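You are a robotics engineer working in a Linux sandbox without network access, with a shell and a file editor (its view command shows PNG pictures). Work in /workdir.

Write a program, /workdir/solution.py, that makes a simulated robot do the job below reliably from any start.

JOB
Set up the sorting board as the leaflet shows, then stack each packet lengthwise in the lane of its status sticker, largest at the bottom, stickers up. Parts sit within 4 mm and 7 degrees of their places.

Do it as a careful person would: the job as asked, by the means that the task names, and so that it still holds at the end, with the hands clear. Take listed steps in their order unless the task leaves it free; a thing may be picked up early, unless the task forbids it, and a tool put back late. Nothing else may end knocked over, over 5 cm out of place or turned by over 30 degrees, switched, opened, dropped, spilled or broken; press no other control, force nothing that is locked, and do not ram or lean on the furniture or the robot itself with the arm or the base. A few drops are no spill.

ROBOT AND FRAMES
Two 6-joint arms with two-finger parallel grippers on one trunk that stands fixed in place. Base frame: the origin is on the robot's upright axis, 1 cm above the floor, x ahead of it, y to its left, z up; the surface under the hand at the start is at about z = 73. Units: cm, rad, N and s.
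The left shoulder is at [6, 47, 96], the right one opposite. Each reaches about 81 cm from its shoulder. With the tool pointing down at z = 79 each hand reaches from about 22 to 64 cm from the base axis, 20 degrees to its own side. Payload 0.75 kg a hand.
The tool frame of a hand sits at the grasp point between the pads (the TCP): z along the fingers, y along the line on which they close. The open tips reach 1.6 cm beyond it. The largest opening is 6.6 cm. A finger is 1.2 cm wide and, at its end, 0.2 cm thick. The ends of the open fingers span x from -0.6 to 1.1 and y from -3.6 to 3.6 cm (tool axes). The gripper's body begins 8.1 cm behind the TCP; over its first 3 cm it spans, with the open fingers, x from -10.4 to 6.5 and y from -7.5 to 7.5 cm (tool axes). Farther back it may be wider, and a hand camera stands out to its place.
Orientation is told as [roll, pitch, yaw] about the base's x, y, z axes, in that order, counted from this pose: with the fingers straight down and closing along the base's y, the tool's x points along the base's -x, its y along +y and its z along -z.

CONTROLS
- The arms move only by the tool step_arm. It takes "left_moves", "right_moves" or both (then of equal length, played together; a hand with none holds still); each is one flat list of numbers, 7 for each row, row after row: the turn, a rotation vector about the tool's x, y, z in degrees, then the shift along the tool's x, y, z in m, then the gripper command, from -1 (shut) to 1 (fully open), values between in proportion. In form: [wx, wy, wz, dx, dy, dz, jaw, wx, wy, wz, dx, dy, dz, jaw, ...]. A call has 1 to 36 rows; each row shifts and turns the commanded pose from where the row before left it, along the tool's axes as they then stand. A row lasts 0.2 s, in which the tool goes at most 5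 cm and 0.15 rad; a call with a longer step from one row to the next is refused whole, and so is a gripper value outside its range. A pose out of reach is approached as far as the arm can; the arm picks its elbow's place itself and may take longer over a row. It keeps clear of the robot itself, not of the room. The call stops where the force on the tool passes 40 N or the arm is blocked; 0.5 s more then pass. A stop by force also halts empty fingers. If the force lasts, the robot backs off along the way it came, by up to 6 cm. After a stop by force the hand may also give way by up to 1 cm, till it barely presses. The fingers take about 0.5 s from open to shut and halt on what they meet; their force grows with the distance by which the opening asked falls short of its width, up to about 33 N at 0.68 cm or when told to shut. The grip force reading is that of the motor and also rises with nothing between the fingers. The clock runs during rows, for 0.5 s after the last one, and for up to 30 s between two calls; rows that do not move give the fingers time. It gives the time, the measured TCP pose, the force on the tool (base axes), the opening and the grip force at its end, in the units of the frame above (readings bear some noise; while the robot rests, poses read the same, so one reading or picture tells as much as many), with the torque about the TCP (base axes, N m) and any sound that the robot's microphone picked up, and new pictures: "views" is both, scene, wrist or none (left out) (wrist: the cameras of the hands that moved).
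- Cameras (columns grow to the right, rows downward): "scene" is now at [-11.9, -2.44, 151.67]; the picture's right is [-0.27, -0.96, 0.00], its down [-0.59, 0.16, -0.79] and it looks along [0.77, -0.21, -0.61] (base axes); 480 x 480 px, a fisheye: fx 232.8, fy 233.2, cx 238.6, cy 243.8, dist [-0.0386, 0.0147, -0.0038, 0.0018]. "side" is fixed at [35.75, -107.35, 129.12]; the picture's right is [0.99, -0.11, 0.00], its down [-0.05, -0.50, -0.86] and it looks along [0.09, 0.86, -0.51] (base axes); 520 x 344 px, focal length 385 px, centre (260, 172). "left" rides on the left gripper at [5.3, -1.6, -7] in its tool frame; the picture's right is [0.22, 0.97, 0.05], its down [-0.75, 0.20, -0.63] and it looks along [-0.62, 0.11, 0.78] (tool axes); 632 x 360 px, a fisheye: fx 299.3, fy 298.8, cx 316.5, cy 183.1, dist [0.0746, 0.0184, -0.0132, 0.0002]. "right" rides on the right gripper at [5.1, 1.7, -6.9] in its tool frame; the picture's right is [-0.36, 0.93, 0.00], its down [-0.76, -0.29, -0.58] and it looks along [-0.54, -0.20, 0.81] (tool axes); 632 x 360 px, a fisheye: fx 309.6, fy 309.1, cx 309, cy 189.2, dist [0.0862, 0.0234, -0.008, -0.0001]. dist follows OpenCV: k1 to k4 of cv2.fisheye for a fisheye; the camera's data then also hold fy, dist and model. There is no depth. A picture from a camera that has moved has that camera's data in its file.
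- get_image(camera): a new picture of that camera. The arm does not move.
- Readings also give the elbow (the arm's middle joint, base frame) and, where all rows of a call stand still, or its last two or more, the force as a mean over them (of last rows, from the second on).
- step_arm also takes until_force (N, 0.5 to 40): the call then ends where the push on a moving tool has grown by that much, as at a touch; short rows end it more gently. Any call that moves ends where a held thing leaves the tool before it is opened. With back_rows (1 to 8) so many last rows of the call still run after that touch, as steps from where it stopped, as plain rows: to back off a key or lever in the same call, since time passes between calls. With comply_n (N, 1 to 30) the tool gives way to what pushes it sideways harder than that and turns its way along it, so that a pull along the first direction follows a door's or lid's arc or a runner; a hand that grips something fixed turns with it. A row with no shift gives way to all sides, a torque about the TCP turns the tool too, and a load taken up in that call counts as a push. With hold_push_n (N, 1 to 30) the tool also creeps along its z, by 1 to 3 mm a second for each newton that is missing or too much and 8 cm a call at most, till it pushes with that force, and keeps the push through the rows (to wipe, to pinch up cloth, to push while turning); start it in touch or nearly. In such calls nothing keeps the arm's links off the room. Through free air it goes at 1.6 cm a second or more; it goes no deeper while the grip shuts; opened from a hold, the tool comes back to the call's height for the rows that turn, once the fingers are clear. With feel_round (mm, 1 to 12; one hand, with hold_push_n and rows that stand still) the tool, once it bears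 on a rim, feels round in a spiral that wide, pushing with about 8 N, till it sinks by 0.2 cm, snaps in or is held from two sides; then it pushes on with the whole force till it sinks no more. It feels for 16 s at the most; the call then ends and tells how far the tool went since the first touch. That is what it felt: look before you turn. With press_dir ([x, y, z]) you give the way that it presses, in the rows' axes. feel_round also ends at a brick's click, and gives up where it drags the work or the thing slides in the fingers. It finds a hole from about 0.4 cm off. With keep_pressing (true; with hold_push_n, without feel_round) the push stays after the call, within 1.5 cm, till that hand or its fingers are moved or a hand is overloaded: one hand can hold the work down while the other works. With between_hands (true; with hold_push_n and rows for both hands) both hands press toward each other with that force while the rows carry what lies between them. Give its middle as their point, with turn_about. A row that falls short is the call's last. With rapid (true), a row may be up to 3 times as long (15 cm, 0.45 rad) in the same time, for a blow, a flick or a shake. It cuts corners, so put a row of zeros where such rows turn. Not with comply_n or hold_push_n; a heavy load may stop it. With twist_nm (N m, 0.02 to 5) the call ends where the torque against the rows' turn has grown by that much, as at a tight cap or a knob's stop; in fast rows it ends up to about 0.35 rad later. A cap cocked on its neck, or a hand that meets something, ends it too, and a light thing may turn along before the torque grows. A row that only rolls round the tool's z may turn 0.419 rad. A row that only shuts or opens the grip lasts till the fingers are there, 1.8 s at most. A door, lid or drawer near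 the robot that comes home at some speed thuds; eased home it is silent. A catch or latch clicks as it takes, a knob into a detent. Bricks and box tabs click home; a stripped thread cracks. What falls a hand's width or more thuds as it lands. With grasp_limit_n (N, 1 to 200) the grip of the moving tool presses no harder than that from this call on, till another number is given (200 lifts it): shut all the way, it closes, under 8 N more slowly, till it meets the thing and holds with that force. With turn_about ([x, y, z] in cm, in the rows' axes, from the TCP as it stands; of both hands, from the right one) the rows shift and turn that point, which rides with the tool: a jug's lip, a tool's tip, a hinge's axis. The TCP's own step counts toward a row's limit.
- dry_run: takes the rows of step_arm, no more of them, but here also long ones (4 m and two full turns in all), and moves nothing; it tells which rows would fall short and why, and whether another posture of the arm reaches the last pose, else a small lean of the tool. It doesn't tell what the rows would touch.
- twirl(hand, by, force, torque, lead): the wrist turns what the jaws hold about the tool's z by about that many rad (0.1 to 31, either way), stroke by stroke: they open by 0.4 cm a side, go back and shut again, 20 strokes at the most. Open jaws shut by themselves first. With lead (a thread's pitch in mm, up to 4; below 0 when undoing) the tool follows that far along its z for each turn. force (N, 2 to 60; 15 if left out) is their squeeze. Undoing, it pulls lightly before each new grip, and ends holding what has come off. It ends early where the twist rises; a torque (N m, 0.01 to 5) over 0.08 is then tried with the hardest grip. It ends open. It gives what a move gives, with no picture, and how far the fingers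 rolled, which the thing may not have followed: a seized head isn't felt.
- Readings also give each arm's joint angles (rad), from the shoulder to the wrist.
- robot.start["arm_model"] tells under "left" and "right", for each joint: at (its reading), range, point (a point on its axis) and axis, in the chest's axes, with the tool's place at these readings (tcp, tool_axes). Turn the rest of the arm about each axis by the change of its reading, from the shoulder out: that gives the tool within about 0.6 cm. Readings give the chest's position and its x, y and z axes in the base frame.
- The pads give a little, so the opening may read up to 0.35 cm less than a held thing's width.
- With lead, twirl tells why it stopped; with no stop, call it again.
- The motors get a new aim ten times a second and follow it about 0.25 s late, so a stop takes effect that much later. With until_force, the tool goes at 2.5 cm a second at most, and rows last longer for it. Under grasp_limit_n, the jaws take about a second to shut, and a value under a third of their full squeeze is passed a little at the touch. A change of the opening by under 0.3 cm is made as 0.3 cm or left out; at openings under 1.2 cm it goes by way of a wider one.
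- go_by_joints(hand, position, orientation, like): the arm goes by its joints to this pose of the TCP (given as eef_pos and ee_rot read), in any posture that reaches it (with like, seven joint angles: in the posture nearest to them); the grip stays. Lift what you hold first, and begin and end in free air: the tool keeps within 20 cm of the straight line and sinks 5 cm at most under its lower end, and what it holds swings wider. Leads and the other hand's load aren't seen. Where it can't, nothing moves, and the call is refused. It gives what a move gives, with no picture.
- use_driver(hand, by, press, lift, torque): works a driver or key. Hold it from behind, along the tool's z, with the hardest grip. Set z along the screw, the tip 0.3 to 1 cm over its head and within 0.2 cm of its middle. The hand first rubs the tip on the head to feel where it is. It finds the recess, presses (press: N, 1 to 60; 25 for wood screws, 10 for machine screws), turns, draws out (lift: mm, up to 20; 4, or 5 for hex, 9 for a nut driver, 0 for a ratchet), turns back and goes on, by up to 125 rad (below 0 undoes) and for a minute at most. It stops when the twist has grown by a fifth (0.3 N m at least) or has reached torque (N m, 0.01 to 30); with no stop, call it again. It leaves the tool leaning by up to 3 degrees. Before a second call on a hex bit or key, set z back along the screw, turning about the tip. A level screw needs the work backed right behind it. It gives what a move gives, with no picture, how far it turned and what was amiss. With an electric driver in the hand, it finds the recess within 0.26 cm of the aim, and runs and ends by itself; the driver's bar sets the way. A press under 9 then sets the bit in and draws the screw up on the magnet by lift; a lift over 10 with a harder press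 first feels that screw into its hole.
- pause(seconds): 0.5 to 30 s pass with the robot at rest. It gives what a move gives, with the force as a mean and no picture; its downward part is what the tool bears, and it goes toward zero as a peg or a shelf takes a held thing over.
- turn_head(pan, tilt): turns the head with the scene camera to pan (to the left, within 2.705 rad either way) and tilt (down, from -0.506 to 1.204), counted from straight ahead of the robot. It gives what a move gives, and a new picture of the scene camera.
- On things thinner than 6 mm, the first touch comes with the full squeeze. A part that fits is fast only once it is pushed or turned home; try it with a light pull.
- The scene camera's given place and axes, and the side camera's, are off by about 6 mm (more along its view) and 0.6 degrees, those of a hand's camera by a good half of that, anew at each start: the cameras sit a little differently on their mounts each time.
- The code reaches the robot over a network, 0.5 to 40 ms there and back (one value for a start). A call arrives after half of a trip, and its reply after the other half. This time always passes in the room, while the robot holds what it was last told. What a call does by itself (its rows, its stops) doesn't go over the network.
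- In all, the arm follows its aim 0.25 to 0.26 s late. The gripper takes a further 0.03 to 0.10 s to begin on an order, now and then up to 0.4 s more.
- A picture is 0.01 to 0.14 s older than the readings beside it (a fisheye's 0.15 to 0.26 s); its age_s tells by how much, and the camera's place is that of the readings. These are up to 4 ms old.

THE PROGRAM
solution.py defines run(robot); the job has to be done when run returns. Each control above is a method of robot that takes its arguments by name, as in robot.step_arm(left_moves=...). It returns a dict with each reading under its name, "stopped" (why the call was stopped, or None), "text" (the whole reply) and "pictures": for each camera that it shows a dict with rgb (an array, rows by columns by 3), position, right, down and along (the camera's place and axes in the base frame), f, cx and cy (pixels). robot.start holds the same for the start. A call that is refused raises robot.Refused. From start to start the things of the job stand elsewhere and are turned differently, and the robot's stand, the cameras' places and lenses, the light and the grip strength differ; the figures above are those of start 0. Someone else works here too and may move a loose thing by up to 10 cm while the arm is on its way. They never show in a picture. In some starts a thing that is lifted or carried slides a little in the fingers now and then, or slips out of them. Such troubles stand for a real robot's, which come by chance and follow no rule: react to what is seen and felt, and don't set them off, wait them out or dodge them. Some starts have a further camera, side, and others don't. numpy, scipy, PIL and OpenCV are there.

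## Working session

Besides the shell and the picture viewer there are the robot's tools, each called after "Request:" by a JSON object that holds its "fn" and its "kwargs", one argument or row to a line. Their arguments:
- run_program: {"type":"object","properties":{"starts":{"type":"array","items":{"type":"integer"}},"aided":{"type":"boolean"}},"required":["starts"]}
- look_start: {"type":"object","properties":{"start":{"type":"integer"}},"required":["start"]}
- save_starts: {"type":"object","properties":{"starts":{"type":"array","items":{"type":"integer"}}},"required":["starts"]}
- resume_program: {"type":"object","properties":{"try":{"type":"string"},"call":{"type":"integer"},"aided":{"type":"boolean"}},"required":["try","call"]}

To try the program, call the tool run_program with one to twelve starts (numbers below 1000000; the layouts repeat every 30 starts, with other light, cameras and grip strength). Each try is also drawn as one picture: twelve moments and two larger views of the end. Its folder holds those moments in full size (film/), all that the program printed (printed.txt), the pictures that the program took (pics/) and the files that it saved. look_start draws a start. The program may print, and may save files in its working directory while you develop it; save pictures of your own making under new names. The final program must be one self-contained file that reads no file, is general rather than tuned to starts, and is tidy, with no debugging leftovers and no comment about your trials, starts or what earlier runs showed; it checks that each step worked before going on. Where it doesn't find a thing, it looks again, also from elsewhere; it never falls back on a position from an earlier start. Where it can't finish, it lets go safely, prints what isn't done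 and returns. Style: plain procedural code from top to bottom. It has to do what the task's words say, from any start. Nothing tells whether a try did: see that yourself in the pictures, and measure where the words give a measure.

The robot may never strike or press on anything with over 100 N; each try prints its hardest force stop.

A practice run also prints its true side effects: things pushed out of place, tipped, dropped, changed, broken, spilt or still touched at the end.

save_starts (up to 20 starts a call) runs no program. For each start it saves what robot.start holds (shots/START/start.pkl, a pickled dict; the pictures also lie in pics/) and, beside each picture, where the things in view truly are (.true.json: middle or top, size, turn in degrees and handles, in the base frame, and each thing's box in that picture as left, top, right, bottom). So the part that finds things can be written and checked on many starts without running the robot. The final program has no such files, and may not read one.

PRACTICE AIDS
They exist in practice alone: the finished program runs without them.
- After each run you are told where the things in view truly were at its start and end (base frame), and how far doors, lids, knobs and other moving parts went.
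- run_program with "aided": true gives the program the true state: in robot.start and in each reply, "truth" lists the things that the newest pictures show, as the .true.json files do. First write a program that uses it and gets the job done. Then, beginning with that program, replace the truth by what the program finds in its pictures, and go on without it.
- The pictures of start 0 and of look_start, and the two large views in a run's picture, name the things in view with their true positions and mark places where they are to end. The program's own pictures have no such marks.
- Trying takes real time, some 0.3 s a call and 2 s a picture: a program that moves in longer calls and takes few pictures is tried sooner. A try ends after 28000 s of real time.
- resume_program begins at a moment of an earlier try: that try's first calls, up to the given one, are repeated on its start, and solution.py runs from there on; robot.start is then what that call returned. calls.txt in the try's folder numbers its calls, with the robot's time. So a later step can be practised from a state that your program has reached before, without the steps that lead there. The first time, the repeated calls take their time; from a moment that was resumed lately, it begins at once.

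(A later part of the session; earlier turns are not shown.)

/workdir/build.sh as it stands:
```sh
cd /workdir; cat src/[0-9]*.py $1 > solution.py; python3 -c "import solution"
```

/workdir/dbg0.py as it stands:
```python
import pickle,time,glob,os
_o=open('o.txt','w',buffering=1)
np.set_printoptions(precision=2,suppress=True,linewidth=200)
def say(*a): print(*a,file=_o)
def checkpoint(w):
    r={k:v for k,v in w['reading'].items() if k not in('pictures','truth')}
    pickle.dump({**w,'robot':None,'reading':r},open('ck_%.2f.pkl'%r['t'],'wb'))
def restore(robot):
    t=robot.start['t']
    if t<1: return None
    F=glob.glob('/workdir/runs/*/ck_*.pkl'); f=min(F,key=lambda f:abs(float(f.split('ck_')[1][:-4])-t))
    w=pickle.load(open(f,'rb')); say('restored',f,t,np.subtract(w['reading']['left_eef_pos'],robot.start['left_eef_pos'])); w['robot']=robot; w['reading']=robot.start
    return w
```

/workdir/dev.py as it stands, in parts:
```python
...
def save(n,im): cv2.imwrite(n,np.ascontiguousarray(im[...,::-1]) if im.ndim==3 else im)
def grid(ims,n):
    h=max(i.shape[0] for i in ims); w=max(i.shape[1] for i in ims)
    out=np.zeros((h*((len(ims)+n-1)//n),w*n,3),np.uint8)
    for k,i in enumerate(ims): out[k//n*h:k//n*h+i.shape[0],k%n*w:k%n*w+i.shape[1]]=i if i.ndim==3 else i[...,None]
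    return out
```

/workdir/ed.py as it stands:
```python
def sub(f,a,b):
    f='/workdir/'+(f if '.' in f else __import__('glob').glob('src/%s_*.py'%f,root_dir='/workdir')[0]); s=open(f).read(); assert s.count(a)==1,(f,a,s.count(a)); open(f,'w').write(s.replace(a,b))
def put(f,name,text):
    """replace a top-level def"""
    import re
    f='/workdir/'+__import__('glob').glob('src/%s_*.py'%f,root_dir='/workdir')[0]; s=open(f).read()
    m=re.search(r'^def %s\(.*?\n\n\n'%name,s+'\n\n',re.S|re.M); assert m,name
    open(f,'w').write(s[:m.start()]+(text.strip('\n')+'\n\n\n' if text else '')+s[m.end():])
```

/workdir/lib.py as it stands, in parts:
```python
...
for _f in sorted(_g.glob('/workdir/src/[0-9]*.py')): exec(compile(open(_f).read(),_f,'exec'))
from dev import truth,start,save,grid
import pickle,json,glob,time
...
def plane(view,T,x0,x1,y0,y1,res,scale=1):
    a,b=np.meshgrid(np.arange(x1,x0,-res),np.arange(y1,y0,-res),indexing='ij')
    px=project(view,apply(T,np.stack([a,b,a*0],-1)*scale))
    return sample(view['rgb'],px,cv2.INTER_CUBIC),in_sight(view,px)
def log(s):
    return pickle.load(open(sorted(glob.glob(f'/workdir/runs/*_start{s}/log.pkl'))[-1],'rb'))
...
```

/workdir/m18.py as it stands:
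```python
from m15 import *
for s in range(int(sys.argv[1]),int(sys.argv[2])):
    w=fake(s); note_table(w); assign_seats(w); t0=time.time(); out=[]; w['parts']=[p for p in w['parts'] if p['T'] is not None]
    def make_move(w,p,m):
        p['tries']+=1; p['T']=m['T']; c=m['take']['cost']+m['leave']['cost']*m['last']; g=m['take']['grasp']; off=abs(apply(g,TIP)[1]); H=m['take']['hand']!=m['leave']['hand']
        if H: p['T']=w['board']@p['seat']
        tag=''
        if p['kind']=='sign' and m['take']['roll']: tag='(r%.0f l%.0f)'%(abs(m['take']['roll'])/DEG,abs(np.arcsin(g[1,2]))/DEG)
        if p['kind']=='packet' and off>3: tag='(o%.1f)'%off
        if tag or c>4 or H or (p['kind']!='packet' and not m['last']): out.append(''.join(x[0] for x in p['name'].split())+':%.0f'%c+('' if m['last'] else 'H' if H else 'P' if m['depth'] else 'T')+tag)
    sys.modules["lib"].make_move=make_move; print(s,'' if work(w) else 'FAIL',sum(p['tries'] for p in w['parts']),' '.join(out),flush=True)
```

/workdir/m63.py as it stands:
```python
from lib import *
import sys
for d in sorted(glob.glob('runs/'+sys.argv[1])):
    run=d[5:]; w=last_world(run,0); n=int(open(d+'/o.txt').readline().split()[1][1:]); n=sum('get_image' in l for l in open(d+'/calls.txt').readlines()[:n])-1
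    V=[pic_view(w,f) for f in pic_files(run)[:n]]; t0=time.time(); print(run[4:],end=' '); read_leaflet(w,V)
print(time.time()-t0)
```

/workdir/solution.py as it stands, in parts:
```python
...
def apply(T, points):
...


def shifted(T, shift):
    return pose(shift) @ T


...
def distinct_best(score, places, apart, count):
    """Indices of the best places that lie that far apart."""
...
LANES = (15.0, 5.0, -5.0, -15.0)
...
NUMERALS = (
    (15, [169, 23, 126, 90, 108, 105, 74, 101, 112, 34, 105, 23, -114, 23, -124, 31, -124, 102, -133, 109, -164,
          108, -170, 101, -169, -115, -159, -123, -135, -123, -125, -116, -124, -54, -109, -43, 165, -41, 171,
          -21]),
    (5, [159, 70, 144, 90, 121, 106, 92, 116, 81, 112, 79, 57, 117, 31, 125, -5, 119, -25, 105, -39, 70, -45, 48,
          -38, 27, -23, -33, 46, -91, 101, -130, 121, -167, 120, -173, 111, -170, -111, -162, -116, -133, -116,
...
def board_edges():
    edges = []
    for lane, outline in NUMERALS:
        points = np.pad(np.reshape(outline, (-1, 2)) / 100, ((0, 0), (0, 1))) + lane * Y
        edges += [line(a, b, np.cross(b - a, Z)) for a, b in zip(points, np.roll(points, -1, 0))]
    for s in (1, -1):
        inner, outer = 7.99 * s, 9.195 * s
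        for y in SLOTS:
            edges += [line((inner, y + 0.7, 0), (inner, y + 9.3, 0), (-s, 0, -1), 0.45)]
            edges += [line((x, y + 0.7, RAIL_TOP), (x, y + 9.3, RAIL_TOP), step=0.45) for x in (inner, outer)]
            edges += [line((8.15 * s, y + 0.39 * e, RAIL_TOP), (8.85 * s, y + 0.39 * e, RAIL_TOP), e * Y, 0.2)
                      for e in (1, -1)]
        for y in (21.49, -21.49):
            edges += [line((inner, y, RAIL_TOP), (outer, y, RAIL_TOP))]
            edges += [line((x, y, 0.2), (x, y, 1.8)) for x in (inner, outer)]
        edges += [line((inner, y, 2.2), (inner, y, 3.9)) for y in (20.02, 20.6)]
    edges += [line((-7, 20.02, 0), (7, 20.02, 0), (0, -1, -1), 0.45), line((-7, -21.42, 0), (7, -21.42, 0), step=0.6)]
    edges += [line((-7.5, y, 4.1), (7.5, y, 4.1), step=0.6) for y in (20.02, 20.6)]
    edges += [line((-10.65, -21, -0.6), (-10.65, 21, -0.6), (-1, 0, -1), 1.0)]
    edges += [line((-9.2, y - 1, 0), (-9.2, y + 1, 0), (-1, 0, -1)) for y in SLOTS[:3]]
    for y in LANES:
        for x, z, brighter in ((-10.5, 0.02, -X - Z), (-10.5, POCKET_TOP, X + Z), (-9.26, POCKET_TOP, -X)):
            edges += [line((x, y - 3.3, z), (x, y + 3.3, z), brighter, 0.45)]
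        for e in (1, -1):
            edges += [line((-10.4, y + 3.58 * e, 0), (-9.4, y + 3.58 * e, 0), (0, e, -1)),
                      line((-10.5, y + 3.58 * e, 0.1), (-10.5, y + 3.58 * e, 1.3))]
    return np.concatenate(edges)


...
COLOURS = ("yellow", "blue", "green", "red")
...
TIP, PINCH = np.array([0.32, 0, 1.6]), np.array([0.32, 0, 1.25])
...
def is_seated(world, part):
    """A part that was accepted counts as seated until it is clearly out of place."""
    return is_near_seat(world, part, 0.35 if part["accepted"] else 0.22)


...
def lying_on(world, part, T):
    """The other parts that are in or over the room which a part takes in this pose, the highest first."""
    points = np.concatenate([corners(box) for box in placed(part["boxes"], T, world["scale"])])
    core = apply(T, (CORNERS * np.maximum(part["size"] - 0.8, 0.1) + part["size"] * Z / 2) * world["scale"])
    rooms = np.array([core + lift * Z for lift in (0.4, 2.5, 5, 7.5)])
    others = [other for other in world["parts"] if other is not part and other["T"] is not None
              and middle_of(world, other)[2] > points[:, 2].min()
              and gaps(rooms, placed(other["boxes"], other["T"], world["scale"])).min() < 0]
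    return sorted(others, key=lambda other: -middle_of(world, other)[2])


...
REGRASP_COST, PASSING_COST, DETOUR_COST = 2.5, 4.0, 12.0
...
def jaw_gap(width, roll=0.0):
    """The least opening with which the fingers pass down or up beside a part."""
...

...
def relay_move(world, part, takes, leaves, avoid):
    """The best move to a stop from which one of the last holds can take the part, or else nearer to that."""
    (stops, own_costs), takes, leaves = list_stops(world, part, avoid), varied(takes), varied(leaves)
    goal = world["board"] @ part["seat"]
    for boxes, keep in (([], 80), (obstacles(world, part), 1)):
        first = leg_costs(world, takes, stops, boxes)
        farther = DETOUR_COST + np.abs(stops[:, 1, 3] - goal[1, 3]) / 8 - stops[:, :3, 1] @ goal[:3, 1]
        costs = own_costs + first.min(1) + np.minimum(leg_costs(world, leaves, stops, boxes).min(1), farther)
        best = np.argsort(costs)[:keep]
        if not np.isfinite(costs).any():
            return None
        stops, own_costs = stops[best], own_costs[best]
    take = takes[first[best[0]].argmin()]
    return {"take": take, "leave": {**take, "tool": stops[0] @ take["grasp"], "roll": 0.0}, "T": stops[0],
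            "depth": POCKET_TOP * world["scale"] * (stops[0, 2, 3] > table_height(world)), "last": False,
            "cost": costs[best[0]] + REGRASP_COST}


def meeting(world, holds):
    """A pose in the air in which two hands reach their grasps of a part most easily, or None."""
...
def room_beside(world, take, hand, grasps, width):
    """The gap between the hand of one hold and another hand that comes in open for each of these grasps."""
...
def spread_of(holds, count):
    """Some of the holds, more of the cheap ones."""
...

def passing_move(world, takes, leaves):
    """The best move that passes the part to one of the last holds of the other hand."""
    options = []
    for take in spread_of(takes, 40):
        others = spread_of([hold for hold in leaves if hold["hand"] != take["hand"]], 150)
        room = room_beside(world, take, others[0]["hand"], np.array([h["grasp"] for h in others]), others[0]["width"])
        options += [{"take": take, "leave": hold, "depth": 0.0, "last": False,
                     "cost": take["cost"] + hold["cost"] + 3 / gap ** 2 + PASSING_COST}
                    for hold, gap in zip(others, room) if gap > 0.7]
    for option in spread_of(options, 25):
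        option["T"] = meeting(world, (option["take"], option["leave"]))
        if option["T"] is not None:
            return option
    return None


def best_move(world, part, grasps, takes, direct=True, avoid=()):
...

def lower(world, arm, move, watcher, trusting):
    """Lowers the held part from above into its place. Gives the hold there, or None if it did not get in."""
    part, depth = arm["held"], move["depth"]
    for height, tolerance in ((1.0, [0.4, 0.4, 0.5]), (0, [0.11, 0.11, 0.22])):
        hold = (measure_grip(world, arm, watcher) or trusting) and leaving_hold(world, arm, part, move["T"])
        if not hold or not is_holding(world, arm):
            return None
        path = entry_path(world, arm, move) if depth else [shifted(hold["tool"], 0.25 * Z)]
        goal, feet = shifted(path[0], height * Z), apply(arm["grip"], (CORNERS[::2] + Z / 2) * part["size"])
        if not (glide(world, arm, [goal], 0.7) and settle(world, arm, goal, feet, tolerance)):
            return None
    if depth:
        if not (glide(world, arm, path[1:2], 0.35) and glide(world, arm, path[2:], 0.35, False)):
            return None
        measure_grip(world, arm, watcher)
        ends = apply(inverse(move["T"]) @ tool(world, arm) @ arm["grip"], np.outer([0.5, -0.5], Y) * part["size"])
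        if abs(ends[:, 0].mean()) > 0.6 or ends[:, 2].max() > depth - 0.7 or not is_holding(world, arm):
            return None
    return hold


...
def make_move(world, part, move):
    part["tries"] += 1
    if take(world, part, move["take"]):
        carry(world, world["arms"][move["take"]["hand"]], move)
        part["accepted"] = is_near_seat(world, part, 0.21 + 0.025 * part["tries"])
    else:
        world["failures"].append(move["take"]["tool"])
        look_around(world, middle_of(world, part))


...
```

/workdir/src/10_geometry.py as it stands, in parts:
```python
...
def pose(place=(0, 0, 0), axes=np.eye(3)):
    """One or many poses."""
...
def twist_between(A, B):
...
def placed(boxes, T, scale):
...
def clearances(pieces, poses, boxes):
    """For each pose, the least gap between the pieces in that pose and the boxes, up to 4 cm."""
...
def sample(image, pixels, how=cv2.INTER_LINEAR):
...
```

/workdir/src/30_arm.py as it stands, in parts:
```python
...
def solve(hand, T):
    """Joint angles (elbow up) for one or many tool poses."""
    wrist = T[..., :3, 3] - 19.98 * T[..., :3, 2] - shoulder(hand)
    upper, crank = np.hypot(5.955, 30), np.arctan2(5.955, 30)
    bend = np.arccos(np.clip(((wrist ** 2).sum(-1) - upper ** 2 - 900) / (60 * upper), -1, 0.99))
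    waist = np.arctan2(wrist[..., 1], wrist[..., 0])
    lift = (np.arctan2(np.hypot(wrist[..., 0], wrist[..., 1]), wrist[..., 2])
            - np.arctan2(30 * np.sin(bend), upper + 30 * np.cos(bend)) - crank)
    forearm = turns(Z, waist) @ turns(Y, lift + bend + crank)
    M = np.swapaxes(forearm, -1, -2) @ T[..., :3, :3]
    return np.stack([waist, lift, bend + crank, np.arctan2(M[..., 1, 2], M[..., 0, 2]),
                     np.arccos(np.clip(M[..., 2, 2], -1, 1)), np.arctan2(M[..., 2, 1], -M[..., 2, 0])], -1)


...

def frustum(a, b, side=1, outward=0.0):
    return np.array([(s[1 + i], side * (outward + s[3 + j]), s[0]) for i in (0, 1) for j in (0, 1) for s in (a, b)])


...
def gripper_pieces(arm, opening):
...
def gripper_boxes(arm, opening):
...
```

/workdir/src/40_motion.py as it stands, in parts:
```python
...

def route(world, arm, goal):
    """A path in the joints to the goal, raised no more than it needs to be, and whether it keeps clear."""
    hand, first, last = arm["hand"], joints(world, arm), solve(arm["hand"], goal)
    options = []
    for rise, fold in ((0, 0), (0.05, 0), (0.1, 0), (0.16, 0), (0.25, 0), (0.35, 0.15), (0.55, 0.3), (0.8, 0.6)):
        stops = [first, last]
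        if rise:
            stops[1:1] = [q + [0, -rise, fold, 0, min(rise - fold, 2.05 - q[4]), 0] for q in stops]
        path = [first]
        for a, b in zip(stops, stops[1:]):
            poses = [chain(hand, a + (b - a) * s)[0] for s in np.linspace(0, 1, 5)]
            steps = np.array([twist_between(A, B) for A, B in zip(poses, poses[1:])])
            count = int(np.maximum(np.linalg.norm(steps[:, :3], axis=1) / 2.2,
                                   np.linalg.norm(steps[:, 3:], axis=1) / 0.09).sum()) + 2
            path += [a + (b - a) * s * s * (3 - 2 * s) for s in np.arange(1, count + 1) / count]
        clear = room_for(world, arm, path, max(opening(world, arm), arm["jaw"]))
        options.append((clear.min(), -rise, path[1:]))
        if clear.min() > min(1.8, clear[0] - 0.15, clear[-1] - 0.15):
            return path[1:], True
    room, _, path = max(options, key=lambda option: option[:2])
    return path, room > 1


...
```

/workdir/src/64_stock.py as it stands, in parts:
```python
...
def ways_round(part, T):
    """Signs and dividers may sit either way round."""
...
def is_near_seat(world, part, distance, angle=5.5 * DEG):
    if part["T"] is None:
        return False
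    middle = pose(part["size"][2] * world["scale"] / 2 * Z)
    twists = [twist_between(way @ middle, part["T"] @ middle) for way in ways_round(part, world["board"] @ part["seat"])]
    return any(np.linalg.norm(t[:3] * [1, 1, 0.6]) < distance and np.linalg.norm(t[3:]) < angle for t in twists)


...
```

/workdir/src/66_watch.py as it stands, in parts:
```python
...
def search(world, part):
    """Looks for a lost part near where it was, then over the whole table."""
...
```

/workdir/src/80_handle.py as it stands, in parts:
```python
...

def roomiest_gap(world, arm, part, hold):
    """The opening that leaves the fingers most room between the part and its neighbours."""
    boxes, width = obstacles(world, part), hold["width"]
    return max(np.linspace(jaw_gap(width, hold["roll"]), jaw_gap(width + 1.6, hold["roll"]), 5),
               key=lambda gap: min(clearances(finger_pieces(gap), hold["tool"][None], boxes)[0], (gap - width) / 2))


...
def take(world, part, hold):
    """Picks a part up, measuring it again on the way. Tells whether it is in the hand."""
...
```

Request:
{"fn": "resume_program", "kwargs": {
  "try": "022_start49",
  "call": 104
}}

```text
start 49: the program ran to its end; ended at 335 s after 23 calls; force stops 0; side effects: none; picture: runs/023_start49/film.png
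truly, at the start (base frame, cm): short lane divider middle [30.0, 5.2, 76.4], turned -5.0 degrees; short lane divider middle [28.3, -13.8, 76.4], turned -4.0 degrees; short lane divider middle [38.5, 3.0, 76.4], turned -12.0 degrees; short lane divider middle [37.0, -17.8, 76.4], turned -8.0 degrees; yellow lane sign middle [57.3, -38.1, 77.2], turned -94.0 degrees; blue lane sign middle [62.4, 32.7, 77.2], turned -94.0 degrees; green lane sign middle [61.7, 23.0, 77.2], turned -94.0 degrees; red lane sign middle [56.5, -47.8, 77.2], turned -94.0 degrees; large done packet middle [37.5, -41.9, 76.1], turned 76.0 degrees; large problem packet middle [37.6, 17.7, 76.3], turned -95.0 degrees; large in process packet middle [34.7, -30.6, 76.2], turned 95.0 degrees; large pending packet middle [39.1, -52.3, 76.0], turned -96.0 degrees; medium pending packet middle [33.5, 31.4, 75.6], turned 76.0 degrees; medium problem packet middle [52.2, 19.1, 75.9], turned 69.0 degrees; medium done packet middle [36.0, 40.3, 75.7], turned 86.0 degrees; small in process packet middle [45.7, 28.2, 75.4], turned 16.0 degrees
truly, at the end (base frame, cm): short lane divider middle [30.0, 5.2, 76.4], turned -5.0 degrees; short lane divider middle [28.3, -13.8, 76.4], turned -4.0 degrees; short lane divider middle [38.5, 3.0, 76.4], turned -12.0 degrees; short lane divider middle [37.0, -17.8, 76.4], turned -8.0 degrees; yellow lane sign middle [57.3, -38.1, 77.2], turned -94.0 degrees; blue lane sign middle [62.4, 32.7, 77.2], turned -94.0 degrees; green lane sign middle [61.7, 23.0, 77.2], turned -94.0 degrees; red lane sign middle [56.5, -47.8, 77.2], turned -94.0 degrees; large done packet middle [37.5, -41.9, 76.1], turned 76.0 degrees; large problem packet middle [37.6, 17.7, 76.3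], turned -95.0 degrees; large in process packet middle [34.7, -30.6, 76.2], turned 95.0 degrees; large pending packet middle [39.1, -52.3, 76.0], turned -96.0 degrees; medium pending packet middle [33.5, 31.4, 75.6], turned 76.0 degrees; medium problem packet middle [52.2, 19.1, 75.9], turned 69.0 degrees; medium done packet middle [36.0, 40.3, 75.7], turned 86.0 degrees; small in process packet middle [45.7, 28.2, 75.4], turned 16.0 degrees
Not done: large yellow packet is not in its place
Not done: large blue packet is not in its place
Not done: large green packet is not in its place
Not done: large red packet is not in its place
Not done: medium yellow packet is not in its place
Not done: medium green packet is not in its place
Not done: medium red packet is not in its place
Not done: small yellow packet is not in its place
Not done: small blue packet is not in its place
Not done: small green packet is not in its place
Not done: small red packet is not in its place
Not done: yellow sign is not in its place
Not done: blue sign is not in its place
Not done: green sign is not in its place
Not done: red sign is not in its place
Not done: divider 1 is not in its place
Not done: divider 2 is not in its place
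Not done: divider 3 is not in its place
Not done: divider 4 is not in its place
```

```bash
cd /workdir && cat runs/023_start49/o.txt | cut -c1-80; cat > m86.py <<'E'
from lib import *
L=pickle.load(open('runs/023_start49/leaf.pkl','rb')); ims=[]
for v in L['views'][:4]:
    im,ok=plane(v,L['F'],3.2,8.8,-19.6,-9,.0165,L['k']); ims.append(np.clip(255*(im.clip(0)/255)**.7,0,255).astype(np.uint8))
save('v/a.png',grid(ims,2))
E
python3 m86.py
```

```text
restored /workdir/runs/022_start49/ck_276.20.pkl 276.2 [-0.01  0.02  0.01]
6 -14.3 10.971627114809385
6 -14.3 11.48207494935873
6 -14.3 11.437470314106
6 -12.3 10.86133833407959
6 -16.3 11.439354762601221
6 -4.8 11.048326285569798
6 -4.8 10.24582689664861
6 4.8 11.400130196238473
6 14.3 10.14951550234335
none
END  334.8 #23 real 51 cpu 2 MB 125
```

View /workdir/v/a.png

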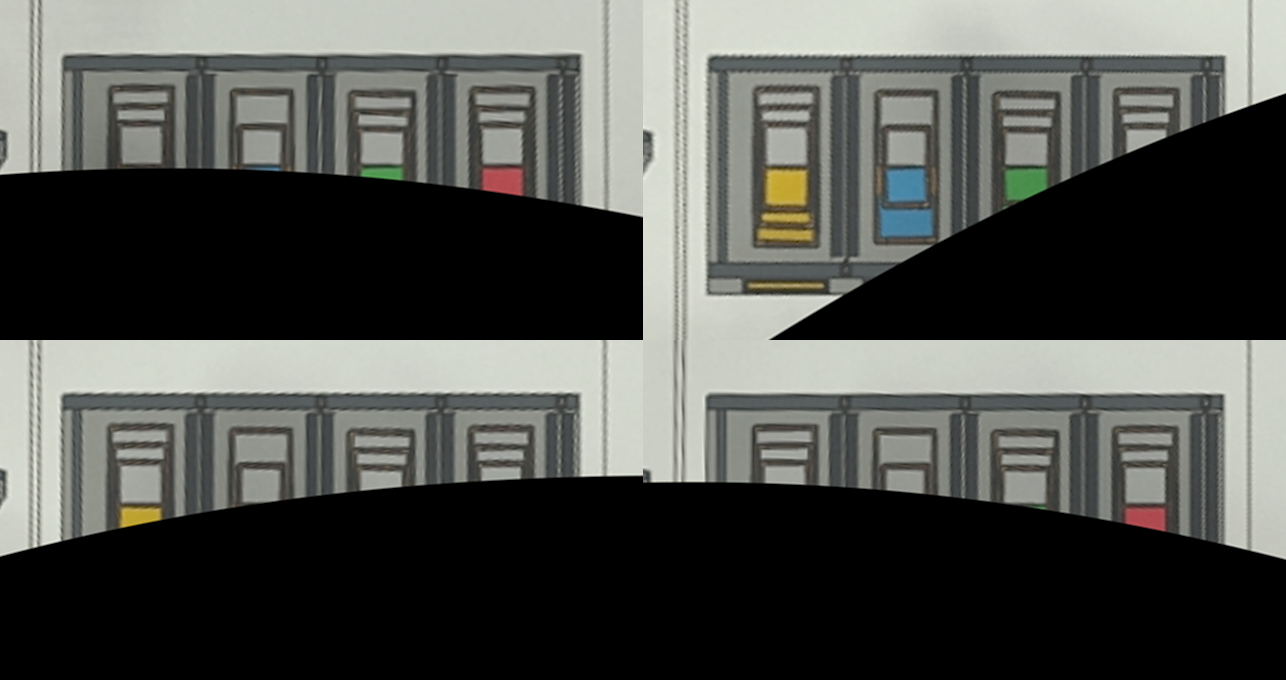

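```bash
cd /workdir; cat > m87.py <<'E'
import re,glob,sys,numpy as np
np.set_printoptions(precision=2,suppress=True,linewidth=170)
A={}; B={}
for d in sorted(sum((glob.glob('runs/%s*'%a) for a in sys.argv[1:]),[])):
    L=open(d+'/o.txt').read().split('\n'); num=lambda l:np.r_[np.array(re.search(r'mm \[(.*?)\]',l).group(1).split(),float),float(l.split()[-1])]; last={}
    for i,l in enumerate(L):
        m=re.search(r'confirm (.*?) = True seat',l)
        if m and 'deliver = True' in L[i+1] and np.abs(num(l)).max()<12: k=re.search('packet|sign|divider',l).group(0); A.setdefault(k,[]).append(num(l)); last[m.group(1)]=num(l)
        m=re.search(r'END (.*?) \d+ seat',l)
        if m and m.group(1) in last and np.abs(num(l)).max()<12 and '> inspect' in '\n'.join(L): B.setdefault(re.search('large|medium|small|sign|divider',l).group(0),[]).append(np.r_[num(l),num(l)-last[m.group(1)]])
for k,a in A.items():
    a=np.array(a); r=np.linalg.norm(a[:,:3]*[1,1,.6],axis=1); print(k,len(a),a.mean(0),a.std(0),'r',np.histogram(r,[0,1,1.5,1.9,2.15,2.35,3,4,20])[0],'deg',np.sort(a[:,3])[-6:])
for k,a in B.items():
    a=np.array(a); print('end',k,len(a),a.mean(0),a.std(0),np.sort(np.linalg.norm(a[:,:3]*[1,1,.6],axis=1))[-5:],np.sort(a[:,3])[-4:])
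E
python3 m87.py 020 021 022; python3 m83.py 021 022
```

```text
sign 76 [0.2  0.11 0.33 0.35] [0.83 0.82 0.89 0.24] r [47 19  7  0  0  1  0  2] deg [0.8 0.8 0.9 0.9 1.1 1.2]
divider 51 [ 0.69 -0.03  0.06  0.26] [0.84 0.46 1.06 0.13] r [24 13  6  3  2  3  0  0] deg [0.4 0.4 0.4 0.5 0.5 0.6]
packet 137 [-0.26 -0.   -0.26  0.33] [1.07 0.86 0.45 0.21] r [56 38 21 12  2  4  3  1] deg [0.8 0.8 0.8 0.9 1.  1.5]
end large 36 [-0.28 -0.02  0.55  0.46  0.05 -0.04  0.62  0.15] [1.25 0.72 0.65 0.21 0.57 0.49 0.65 0.22] [2.09 2.2  2.25 2.48 3.26] [0.7 0.9 1.  1. ]
end medium 27 [ 0.24 -0.07  0.51  0.89  0.16 -0.06  1.11  0.65] [1.04 1.17 0.5  0.45 0.54 0.71 0.52 0.42] [2.04 2.21 2.58 2.62 3.03] [1.3 1.4 2.  2.3]
end small 36 [-0.54 -0.2   0.74  0.52 -0.44 -0.2   1.12  0.15] [1.24 0.89 0.46 0.29 0.67 0.47 0.54 0.29] [2.59 2.69 2.85 3.02 3.11] [1.  1.1 1.2 1.4]
end sign 36 [ 0.05 -0.06  0.08  0.37  0.   -0.28 -0.04  0.03] [0.4  0.47 0.46 0.22 0.5  0.59 0.88 0.22] [0.83 0.88 0.97 0.99 1.02] [0.7 0.7 0.8 1.2]
end divider 36 [ 0.47 -0.14  0.14  0.3  -0.12 -0.03  0.05  0.07] [1.04 0.35 0.57 0.13 1.06 0.36 0.87 0.18] [1.6  1.6  1.82 2.38 2.53] [0.4 0.4 0.6 0.7]
137 err mean [-0.26 -0.   -0.26] sd [1.07 0.86 0.45] settle sd [0.58 0.56 0.91] calls [70 30 13 18  4  2]
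lean 74: [-0.1  -0.11]+-[0.94 0.62]; 45: [-0.18  0.01]+-[0.8  0.56]; 9: [-0.41  0.09]+-[1.17 0.38]; 8: [-1.02 -0.07]+-[0.9  0.48]
roll 133: [-0.17 -0.04]+-[0.92 0.56]
size 49: [-0.41 -0.04]+-[0.81 0.45]; 37: [0.07 0.01]+-[0.75 0.47]; 51: [-0.21 -0.12]+-[1.1  0.74]
z 27: [-0.21 -0.06]+-[1.14 0.57]; 62: [-0.38  0.03]+-[0.91 0.52]; 35: [ 0.03 -0.16]+-[0.82 0.71]; 13: [ 0.01 -0.14]+-[0.64 0.41]
hand 93: [-0.21 -0.05]+-[0.92 0.6 ]; 44: [-0.2  -0.05]+-[0.96 0.56]
offset 17: [-1.2   0.13]+-[0.77 0.41]; 40: [-0.34 -0.06]+-[0.83 0.62]; 78: [ 0.06 -0.1 ]+-[0.86 0.59]
calls 70: [-0.16 -0.04]+-[0.88 0.63]; 30: [-0.09 -0.2 ]+-[0.99 0.59]; 13: [-0.45  0.06]+-[0.91 0.39]; 24: [-0.35  0.03]+-[1.   0.49]
```

```bash
cd /workdir && cat > e1.py <<'E'
from ed import *
sub('80','''def lower(world, arm, move, watcher, trusting):''','''def dropping_pose(move, hold):
    """Where a packet is let go. If it is held off its middle it tips, and lands a little toward the fingers."""
    return shifted(hold["tool"], 0.25 * Z - 0.03 * np.clip(apply(hold["grasp"], TIP)[1], -3.5, 3.5) * move["T"][:3, 1])


def lower(world, arm, move, watcher, trusting):''')
sub('80','[shifted(hold["tool"], 0.25 * Z)]','[dropping_pose(move, hold)]')
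sub('90','0.21 + 0.025','0.19 + 0.025')
sub('64','0.35 if part["accepted"] else 0.22','0.33 if part["accepted"] else 0.2')
E
python3 e1.py; sh build.sh; awk 'length>120 {print FILENAME": "FNR": "$0}' src/[0-9]*; python3 - <<'E'
import re,ast
s=open('/workdir/solution.py').read(); t=ast.parse(s)
names=[n.name for n in t.body if isinstance(n,ast.FunctionDef)]+[x.id for n in t.body if isinstance(n,ast.Assign) for x in ast.walk(n.targets[0]) if isinstance(x,ast.Name)]
print([n for n in names if len(re.findall(r'\b%s\b'%n,s))<2], [n for n in set(names) if names.count(n)>1])
for f in ast.walk(t):
    if isinstance(f,ast.FunctionDef):
        loads={x.id for x in ast.walk(f) if isinstance(x,ast.Name) and isinstance(x.ctx,ast.Load)}
        un=[a.arg for a in f.args.args if a.arg not in loads]+[x.id for x in ast.walk(f) if isinstance(x,ast.Name) and isinstance(x.ctx,ast.Store) and x.id not in loads and x.id!='_']
        sh=[x.id for x in ast.walk(f) if isinstance(x,ast.Name) and isinstance(x.ctx,ast.Store) and x.id in names]+[a.arg for a in f.args.args if a.arg in names]
        if un or sh: print(f.name,un,'shadow',set(sh))
print(len(s),s.count('\n'))
E
```

```text
src/60_find.py: 94:         best = distinct_best(score, np.c_[places, axes[..., 1] * (part["kind"] == "packet"), 2 * axes[..., 2]], 1.3, keep)
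src/60_find.py: 126:         strokes = cv2.morphologyEx(np.log(sample(view["rgb"], pixels).mean(2) + 10), cv2.MORPH_BLACKHAT, np.ones((7, 7)))
src/62_leaflet.py: 43:     orders = sorted(itertools.permutations(range(len(COLOURS))), key=lambda order: -np.prod(votes[range(4), order] + 0.1))
src/64_stock.py: 76:     twists = [twist_between(way @ middle, part["T"] @ middle) for way in ways_round(part, world["board"] @ part["seat"])]
['heading', 'on_level', 'run'] []
board_edges [] shadow {'outline'}
solve [] shadow {'lift'}
finger_pieces [] shadow {'opening'}
gripper_pieces [] shadow {'opening'}
gripper_boxes [] shadow {'opening'}
finger_edges [] shadow {'opening'}
route [] shadow {'rise'}
lying_on [] shadow {'lift'}
relay_move [] shadow {'take'}
room_beside [] shadow {'take'}
passing_move [] shadow {'take'}
roomiest_gap ['arm'] shadow set()
105288 2131
```

```bash
cd /workdir && cat > e1.py <<'E'
from ed import *
import re
s=open('src/10_geometry.py').read()
extra=''.join(re.search(r'^def %s\(.*?\n\n\n'%n,s,re.S|re.M).group(0) for n in ('heading','rays','on_level'))
open('devx.py','w').write(extra)
for n in ('heading','rays','on_level'): put('10',n,'')
sub('dbg0.py','def say(',extra+'def say(')
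sub('lib.py','from dev import',"exec(open('/workdir/devx.py').read())\nfrom dev import")
sub('60','''        best = distinct_best(score, np.c_[places, axes[..., 1] * (part["kind"] == "packet"), 2 * axes[..., 2]], 1.3, keep)
''','''        marks = np.c_[places, axes[..., 1] * (part["kind"] == "packet"), 2 * axes[..., 2]]
        best = distinct_best(score, marks, 1.3, keep)
''')
sub('60','''        strokes = cv2.morphologyEx(np.log(sample(view["rgb"], pixels).mean(2) + 10), cv2.MORPH_BLACKHAT, np.ones((7, 7)))
''','''        grey = np.log(sample(view["rgb"], pixels).mean(2) + 10)
        strokes = cv2.morphologyEx(grey, cv2.MORPH_BLACKHAT, np.ones((7, 7)))
''')
sub('62','''    orders = sorted(itertools.permutations(range(len(COLOURS))), key=lambda order: -np.prod(votes[range(4), order] + 0.1))
    best, second = (np.prod(votes[range(4), order] + 0.1) for order in orders[:2])
    if fit["support"] < 0.4 or best < 10 * second:
        return False
    world.update(order=[COLOURS[i] for i in orders[0]], leaflet''','''    lanes = range(len(LANES))
    ranking = sorted((np.prod(votes[lanes, order] + 0.1), order) for order in itertools.permutations(lanes))
    (second, _), (best, order) = ranking[-2:]
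    if fit["support"] < 0.4 or best < 10 * second:
        return False
    world.update(order=[COLOURS[i] for i in order], leaflet''')
sub('25','for lane, outline in NUMERALS','for lane, figure in NUMERALS'); sub('25','np.reshape(outline,','np.reshape(figure,')
s=open('src/30_arm.py').read()
s=s.replace('    lift = (np.arctan2(np.hypot(wrist[..., 0], wrist[..., 1]), wrist[..., 2])\n            -','    lean = (np.arctan2(np.hypot(wrist[..., 0], wrist[..., 1]), wrist[..., 2])\n            -').replace('lift + bend','lean + bend').replace('[waist, lift,','[waist, lean,')
a,b=s.split('def frustum'); s=a+'def frustum'+re.sub(r'\bopening\b','width',b); open('src/30_arm.py','w').write(s)
s=open('src/40_motion.py').read(); a,b=s.split('def route'); open('src/40_motion.py','w').write(a+'def route'+re.sub(r'\brise\b','hoist',b))
sub('66','[core + lift * Z for lift in','[core + height * Z for height in')
sub('70','''    take = takes[first[best[0]].argmin()]
    return {"take": take, "leave": {**take, "tool": stops[0] @ take["grasp"],''','''    hold = takes[first[best[0]].argmin()]
    return {"take": hold, "leave": {**hold, "tool": stops[0] @ hold["grasp"],''')
put('70','room_beside','''def room_beside(world, hold, hand, grasps, width):
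    """The gap between the hand of one hold and another hand that comes in open for each of these grasps."""
    boxes = placed(gripper_boxes(world["arms"][hold["hand"]], jaw_gap(hold["width"])), hold["grasp"], 1)
    pieces = gripper_pieces(world["arms"][hand], jaw_gap(width + 0.6))
    return np.min([clearances(pieces, grasps @ pose(-back * Z), boxes) for back in (0, 3)], 0)
''')
put('70','passing_move','''def passing_move(world, takes, leaves):
    """The best move that passes the part to one of the last holds of the other hand."""
    options = []
    for first in spread_of(takes, 40):
        others = spread_of([hold for hold in leaves if hold["hand"] != first["hand"]], 150)
        grasps = np.array([hold["grasp"] for hold in others])
        room = room_beside(world, first, others[0]["hand"], grasps, others[0]["width"])
        options += [{"take": first, "leave": hold, "depth": 0.0, "last": False,
                     "cost": first["cost"] + hold["cost"] + 3 / gap ** 2 + PASSING_COST}
                    for hold, gap in zip(others, room) if gap > 0.7]
    for option in spread_of(options, 25):
        option["T"] = meeting(world, (option["take"], option["leave"]))
        if option["T"] is not None:
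            return option
    return None
''') if False else None
s=open('src/80_handle.py').read(); open('src/80_handle.py','w').write(s.replace('roomiest_gap(world, arm, part','roomiest_gap(world, part'))
E
grep -l "def relay_move" src/*.py; sed -i "s/sub('70','''    take = takes/sub('72','''    take = takes/; s/put('70','room_beside'/put('72','room_beside'/; s/put('70','passing_move'/put('72','passing_move'/; s/''') if False else None/''')/" e1.py; python3 e1.py && sh build.sh && awk 'length>120' solution.py; grep -n "rays(" solution.py; python3 m18.py 23 30; sh build.sh "dbg0.py dbg5.py"
```

```text
src/72_moves.py
    twists = [twist_between(way @ middle, part["T"] @ middle) for way in ways_round(part, world["board"] @ part["seat"])]
23  18 bs:2(r8 l22) gs:3(r8 l38)
24  21 rs:1P
25  20 rs:1P gs:2(r8 l15) ys:3(r12 l30)
26  21 rs:1P gs:2P(r8 l45) myp:4(o3.3)
27  21 rs:1P(r4 l45) ys:3(r12 l45)
28  19 ys:4(r20 l22) bs:4(r20 l15)
29  20 rs:0P bs:2(r4 l22)
```

```bash
cd /workdir && cat > e1.py <<'E'
from ed import *
sub('64','''    middle = pose(part["size"][2] * world["scale"] / 2 * Z)
    twists = [twist_between(way @ middle, part["T"] @ middle) for way in ways_round(part, world["board"] @ part["seat"])]
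''','''    middle, seat = pose(part["size"][2] * world["scale"] / 2 * Z), world["board"] @ part["seat"]
    twists = [twist_between(way @ middle, part["T"] @ middle) for way in ways_round(part, seat)]
''')
E
python3 e1.py; sh build.sh "dbg0.py dbg5.py"; cp -r src bak/src_024; python3 m63.py "022_start4[67]"
```

```text
start46 start47 7.69430685043335
```

Request:
{"fn": "run_program", "kwargs": {
  "starts": [53,54,55,56,57,76]
}}

```text
start 53: the program ran to its end; ended at 1456 s after 660 calls; force stops 0; side effects: none; picture: runs/024_start53/film.png
truly, at the start (base frame, cm): short lane divider middle [34.7, 6.1, 76.1], turned -17.0 degrees; short lane divider middle [33.0, -15.7, 76.1], turned -14.0 degrees; short lane divider middle [41.6, 7.9, 76.1], turned 4.0 degrees; short lane divider middle [40.5, -16.4, 76.1], turned -8.0 degrees; yellow lane sign middle [62.1, -36.1, 77.0], turned -93.0 degrees; blue lane sign middle [66.4, 34.8, 77.0], turned -93.0 degrees; green lane sign middle [65.8, 24.6, 77.0], turned -93.0 degrees; red lane sign middle [61.5, -46.3, 77.0], turned -93.0 degrees; large done packet middle [41.9, 39.9, 75.8], turned -105.0 degrees; large problem packet middle [46.1, -51.3, 76.0], turned -86.0 degrees; large in process packet middle [35.3, -29.7, 75.9], turned 92.0 degrees; large pending packet middle [40.0, 23.1, 75.7], turned -98.0 degrees; medium pending packet middle [43.4, 31.7, 75.3], turned 76.0 degrees; medium problem packet middle [48.5, -42.4, 75.6], turned -83.0 degrees; medium done packet middle [56.3, 31.2, 75.4], turned 91.0 degrees; small in process packet middle [61.3, 39.7, 75.1], turned -122.0 degrees
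truly, at the end (base frame, cm): short lane divider middle [55.4, -5.3, 76.9], turned -93.0 degrees; short lane divider middle [54.8, -15.2, 76.9], turned -94.0 degrees; short lane divider middle [56.0, 4.7, 76.9], turned 87.0 degrees; short lane divider middle [54.0, -25.2, 76.9], turned -93.0 degrees; yellow lane sign middle [46.4, 10.4, 77.3], turned -93.0 degrees; blue lane sign middle [45.7, 0.4, 77.3], turned -93.0 degrees; green lane sign middle [45.1, -9.5, 77.3], turned -93.0 degrees; red lane sign middle [44.6, -19.6, 77.3], turned -93.0 degrees; large done packet middle [54.9, -10.2, 76.6], turned -94.0 degrees; large problem packet middle [54.3, -20.2, 76.8], turned -94.0 degrees; large in process packet middle [55.7, -0.1, 76.7], turned -93.0 degrees; large pending packet middle [56.2, 9.7, 76.5], turned -94.0 degrees; medium pending packet middle [56.4, 9.8, 80.3], turned -93.0 degrees; medium problem packet middle [54.2, -20.1, 81.2], turned -94.0 degrees; medium done packet middle [55.1, -10.1, 80.6], turned -93.0 degrees; small in process packet middle [55.6, -0.2, 80.5], turned -94.0 degrees

start 54: the program ran to its end; ended at 1746 s after 781 calls; force stops 0; side effects: none; picture: runs/024_start54/film.png
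truly, at the start (base frame, cm): short lane divider middle [27.3, -5.2, 77.1], turned -4.0 degrees; short lane divider middle [23.8, -27.5, 77.1], turned -7.0 degrees; short lane divider middle [33.5, -7.4, 77.1], turned -9.0 degrees; short lane divider middle [31.6, -27.1, 77.1], turned 7.0 degrees; yellow lane sign middle [59.7, 21.6, 78.0], turned 85.0 degrees; blue lane sign middle [53.5, -57.0, 78.0], turned -97.0 degrees; green lane sign middle [52.2, -48.9, 78.0], turned 84.0 degrees; red lane sign middle [58.8, 12.0, 78.0], turned -95.0 degrees; large done packet middle [35.8, 9.4, 76.9], turned -122.0 degrees; large problem packet middle [51.1, 16.2, 77.0], turned -92.0 degrees; large in process packet middle [34.5, -44.8, 77.0], turned 75.0 degrees; large pending packet middle [29.3, -63.4, 76.8], turned -88.0 degrees; medium pending packet middle [32.4, 20.3, 76.4], turned 84.0 degrees; medium problem packet middle [44.3, 27.3, 76.7], turned -84.0 degrees; medium done packet middle [29.8, -54.1, 76.5], turned -117.0 degrees; small in process packet middle [55.0, 27.8, 76.2], turned 91.0 degrees
truly, at the end (base frame, cm): short lane divider middle [48.1, -8.3, 77.9], turned -95.0 degrees; short lane divider middle [45.6, -36.6, 77.9], turned -95.0 degrees; short lane divider middle [47.2, -17.7, 77.9], turned -95.0 degrees; short lane divider middle [46.3, -27.1, 77.9], turned -95.0 degrees; yellow lane sign middle [39.4, -2.7, 78.3], turned 85.0 degrees; blue lane sign middle [38.4, -12.1, 78.3], turned 84.0 degrees; green lane sign middle [37.6, -21.6, 78.3], turned 84.0 degrees; red lane sign middle [36.6, -31.0, 78.3], turned -96.0 degrees; large done packet middle [46.9, -22.4, 77.6], turned -96.0 degrees; large problem packet middle [46.0, -31.8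, 77.8], turned -96.0 degrees; large in process packet middle [47.8, -13.0, 77.7], turned -96.0 degrees; large pending packet middle [48.7, -3.6, 77.5], turned -95.0 degrees; medium pending packet middle [48.8, -3.6, 81.1], turned -95.0 degrees; medium problem packet middle [46.0, -31.9, 82.0], turned -96.0 degrees; medium done packet middle [46.7, -22.5, 81.4], turned -96.0 degrees; small in process packet middle [47.7, -13.0, 81.3], turned -96.0 degrees

start 55: the program ran to its end; ended at 1964 s after 891 calls; force stops 0; side effects: none; picture: runs/024_start55/film.png
truly, at the start (base frame, cm): short lane divider middle [35.0, 0.0, 77.3], turned 1.0 degrees; short lane divider middle [33.7, -20.9, 77.3], turned -2.0 degrees; short lane divider middle [39.9, 2.0, 77.3], turned -3.0 degrees; short lane divider middle [38.8, -22.7, 77.3], turned -177.0 degrees; yellow lane sign middle [67.3, -37.1, 78.2], turned -85.0 degrees; blue lane sign middle [61.4, 34.0, 78.2], turned 94.0 degrees; green lane sign middle [67.9, -45.5, 78.2], turned 98.0 degrees; red lane sign middle [63.3, 23.2, 78.2], turned -88.0 degrees; large done packet middle [36.5, 35.6, 77.0], turned -74.0 degrees; large problem packet middle [39.7, -54.1, 77.2], turned -82.0 degrees; large in process packet middle [41.5, -37.5, 77.1], turned 72.0 degrees; large pending packet middle [38.5, 16.1, 76.9], turned 99.0 degrees; medium pending packet middle [31.8, 26.3, 76.5], turned 109.0 degrees; medium problem packet middle [44.7, 24.8, 76.8], turned 89.0 degrees; medium done packet middle [47.7, 34.9, 76.6], turned 9.0 degrees; small in process packet middle [40.4, -44.9, 76.3], turned -107.0 degrees
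truly, at the end (base frame, cm): short lane divider middle [55.4, -7.1, 78.1], turned -86.0 degrees; short lane divider middle [56.3, -17.1, 78.1], turned -86.0 degrees; short lane divider middle [54.9, 2.9, 78.1], turned 94.0 degrees; short lane divider middle [56.9, -27.0, 78.1], turned 94.0 degrees; yellow lane sign middle [44.6, 7.2, 78.5], turned -86.0 degrees; blue lane sign middle [45.3, -2.8, 78.5], turned 94.0 degrees; green lane sign middle [46.0, -12.7, 78.5], turned -86.0 degrees; red lane sign middle [46.7, -22.7, 78.5], turned -86.0 degrees; large done packet middle [55.9, -12.2, 77.8], turned -86.0 degrees; large problem packet middle [56.4, -22.0, 78.0], turned -87.0 degrees; large in process packet middle [55.0, -2.2, 77.9], turned -86.0 degrees; large pending packet middle [54.4, 7.8, 77.7], turned -86.0 degrees; medium pending packet middle [54.6, 7.8, 81.5], turned -86.0 degrees; medium problem packet middle [56.5, -22.2, 82.4], turned -86.0 degrees; medium done packet middle [55.8, -11.9, 81.8], turned -86.0 degrees; small in process packet middle [54.9, -2.1, 81.7], turned -86.0 degrees

start 56: the program ran to its end; ended at 1689 s after 747 calls; force stops 0; side effects: none; picture: runs/024_start56/film.png
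truly, at the start (base frame, cm): short lane divider middle [30.5, -8.6, 76.1], turned -6.0 degrees; short lane divider middle [31.1, -34.1, 76.1], turned 167.0 degrees; short lane divider middle [37.9, -9.0, 76.1], turned -10.0 degrees; short lane divider middle [36.8, -29.5, 76.1], turned -15.0 degrees; yellow lane sign middle [62.2, -50.1, 77.0], turned -90.0 degrees; blue lane sign middle [63.2, -61.2, 77.0], turned -89.0 degrees; green lane sign middle [62.5, 10.4, 77.0], turned -90.0 degrees; red lane sign middle [61.6, 20.1, 77.0], turned -90.0 degrees; large done packet middle [38.6, 15.7, 75.8], turned 77.0 degrees; large problem packet middle [36.7, 5.3, 76.0], turned -84.0 degrees; large in process packet middle [34.8, -46.6, 75.9], turned 118.0 degrees; large pending packet middle [36.5, -65.3, 75.7], turned -95.0 degrees; medium pending packet middle [35.3, 26.6, 75.3], turned -91.0 degrees; medium problem packet middle [34.0, -56.8, 75.6], turned -87.0 degrees; medium done packet middle [52.0, 13.7, 75.4], turned 97.0 degrees; small in process packet middle [49.9, 24.0, 75.1], turned 20.0 degrees
truly, at the end (base frame, cm): short lane divider middle [53.8, -9.5, 76.9], turned -91.0 degrees; short lane divider middle [53.5, -40.3, 76.9], turned -90.0 degrees; short lane divider middle [53.7, -19.8, 76.9], turned -90.0 degrees; short lane divider middle [53.5, -30.1, 76.9], turned -90.0 degrees; yellow lane sign middle [43.7, -4.3, 77.3], turned 89.0 degrees; blue lane sign middle [43.6, -14.6, 77.3], turned 90.0 degrees; green lane sign middle [43.5, -24.8, 77.3], turned -91.0 degrees; red lane sign middle [43.5, -35.1, 77.3], turned -91.0 degrees; large done packet middle [53.9, -24.9, 76.6], turned -91.0 degrees; large problem packet middle [53.7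, -35.2, 76.8], turned -90.0 degrees; large in process packet middle [53.8, -14.6, 76.7], turned -91.0 degrees; large pending packet middle [53.8, -4.4, 76.5], turned -91.0 degrees; medium pending packet middle [53.6, -4.4, 80.4], turned -91.0 degrees; medium problem packet middle [53.5, -35.2, 81.4], turned -90.0 degrees; medium done packet middle [53.7, -24.9, 80.7], turned -90.0 degrees; small in process packet middle [53.8, -14.7, 80.6], turned -91.0 degrees

start 57: the program ran to its end; ended at 1410 s after 622 calls; force stops 0; side effects: none; picture: runs/024_start57/film.png
truly, at the start (base frame, cm): short lane divider middle [33.1, -14.0, 76.1], turned 6.0 degrees; short lane divider middle [27.3, -34.0, 76.1], turned -178.0 degrees; short lane divider middle [61.4, -24.0, 76.1], turned -1.0 degrees; short lane divider middle [34.4, -35.3, 76.1], turned 10.0 degrees; yellow lane sign middle [60.4, 3.6, 77.0], turned -93.0 degrees; blue lane sign middle [55.5, -68.0, 77.0], turned -91.0 degrees; green lane sign middle [57.1, -57.2, 77.0], turned 87.0 degrees; red lane sign middle [62.1, 14.0, 77.0], turned 88.0 degrees; large done packet middle [37.1, 19.4, 75.8], turned -73.0 degrees; large problem packet middle [37.3, -0.9, 76.0], turned -89.0 degrees; large in process packet middle [30.3, -50.7, 75.9], turned 88.0 degrees; large pending packet middle [50.8, 7.0, 75.7], turned -97.0 degrees; medium pending packet middle [35.1, 7.8, 75.3], turned 106.0 degrees; medium problem packet middle [35.4, -71.2, 75.6], turned -106.0 degrees; medium done packet middle [33.8, -60.1, 75.4], turned -71.0 degrees; small in process packet middle [51.6, 19.3, 75.1], turned -179.0 degrees
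truly, at the end (base frame, cm): short lane divider middle [50.6, -16.4, 76.9], turned -93.0 degrees; short lane divider middle [49.5, -36.2, 76.9], turned -93.0 degrees; short lane divider middle [50.1, -26.3, 76.9], turned -93.0 degrees; short lane divider middle [49.0, -46.1, 76.9], turned -93.0 degrees; yellow lane sign middle [41.1, -11.0, 77.3], turned -93.0 degrees; blue lane sign middle [40.5, -20.8, 77.3], turned 87.0 degrees; green lane sign middle [40.1, -30.7, 77.3], turned -93.0 degrees; red lane sign middle [39.4, -40.6, 77.3], turned 87.0 degrees; large done packet middle [49.8, -31.3, 76.6], turned -93.0 degrees; large problem packet middle [49.1, -41.2, 76.8], turned -94.0 degrees; large in process packet middle [50.4, -21.4, 76.7], turned -94.0 degrees; large pending packet middle [51.0, -11.6, 76.5], turned -94.0 degrees; medium pending packet middle [50.7, -11.6, 80.2], turned -93.0 degrees; medium problem packet middle [49.2, -41.1, 81.1], turned -93.0 degrees; medium done packet middle [49.8, -31.2, 80.5], turned -93.0 degrees; small in process packet middle [50.5, -21.3, 80.4], turned -93.0 degrees

start 76: the program ran to its end; ended at 1874 s after 835 calls; force stops 0; side effects: none; picture: runs/024_start76/film.png
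truly, at the start (base frame, cm): short lane divider middle [31.9, 25.3, 76.6], turned -172.0 degrees; short lane divider middle [32.5, 2.1, 76.6], turned 11.0 degrees; short lane divider middle [38.2, 23.9, 76.6], turned 6.0 degrees; short lane divider middle [33.9, 54.8, 76.6], turned -58.0 degrees; yellow lane sign middle [60.3, 53.4, 77.6], turned -85.0 degrees; blue lane sign middle [66.9, -27.9, 77.6], turned -85.0 degrees; green lane sign middle [60.0, 44.8, 77.6], turned -88.0 degrees; red lane sign middle [66.0, -17.4, 77.6], turned -85.0 degrees; large done packet middle [40.0, -34.2, 76.3], turned 79.0 degrees; large problem packet middle [37.7, 38.4, 76.5], turned -94.0 degrees; large in process packet middle [39.2, 5.0, 76.4], turned -153.0 degrees; large pending packet middle [41.4, -16.7, 76.2], turned -100.0 degrees; medium pending packet middle [32.4, 46.1, 75.8], turned 100.0 degrees; medium problem packet middle [52.5, 48.2, 76.1], turned -85.0 degrees; medium done packet middle [38.7, -24.6, 75.9], turned -95.0 degrees; small in process packet middle [51.1, 57.5, 75.6], turned -35.0 degrees
truly, at the end (base frame, cm): short lane divider middle [55.1, 12.1, 77.5], turned -85.0 degrees; short lane divider middle [56.8, -8.5, 77.5], turned -85.0 degrees; short lane divider middle [55.9, 1.8, 77.5], turned 95.0 degrees; short lane divider middle [54.1, 22.3, 77.5], turned -85.0 degrees; yellow lane sign middle [43.6, 26.6, 77.9], turned 95.0 degrees; blue lane sign middle [44.4, 16.5, 77.9], turned -85.0 degrees; green lane sign middle [45.3, 6.1, 77.9], turned 95.0 degrees; red lane sign middle [46.0, -4.2, 77.9], turned -85.0 degrees; large done packet middle [55.3, 6.8, 77.2], turned -85.0 degrees; large problem packet middle [56.1, -3.4, 77.4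], turned -86.0 degrees; large in process packet middle [54.7, 17.1, 77.3], turned -85.0 degrees; large pending packet middle [53.7, 27.5, 77.1], turned -85.0 degrees; medium pending packet middle [53.8, 27.5, 81.0], turned -85.0 degrees; medium problem packet middle [56.1, -3.4, 81.9], turned -85.0 degrees; medium done packet middle [55.5, 7.1, 81.3], turned -84.0 degrees; small in process packet middle [54.7, 17.2, 81.2], turned -85.0 degrees
```

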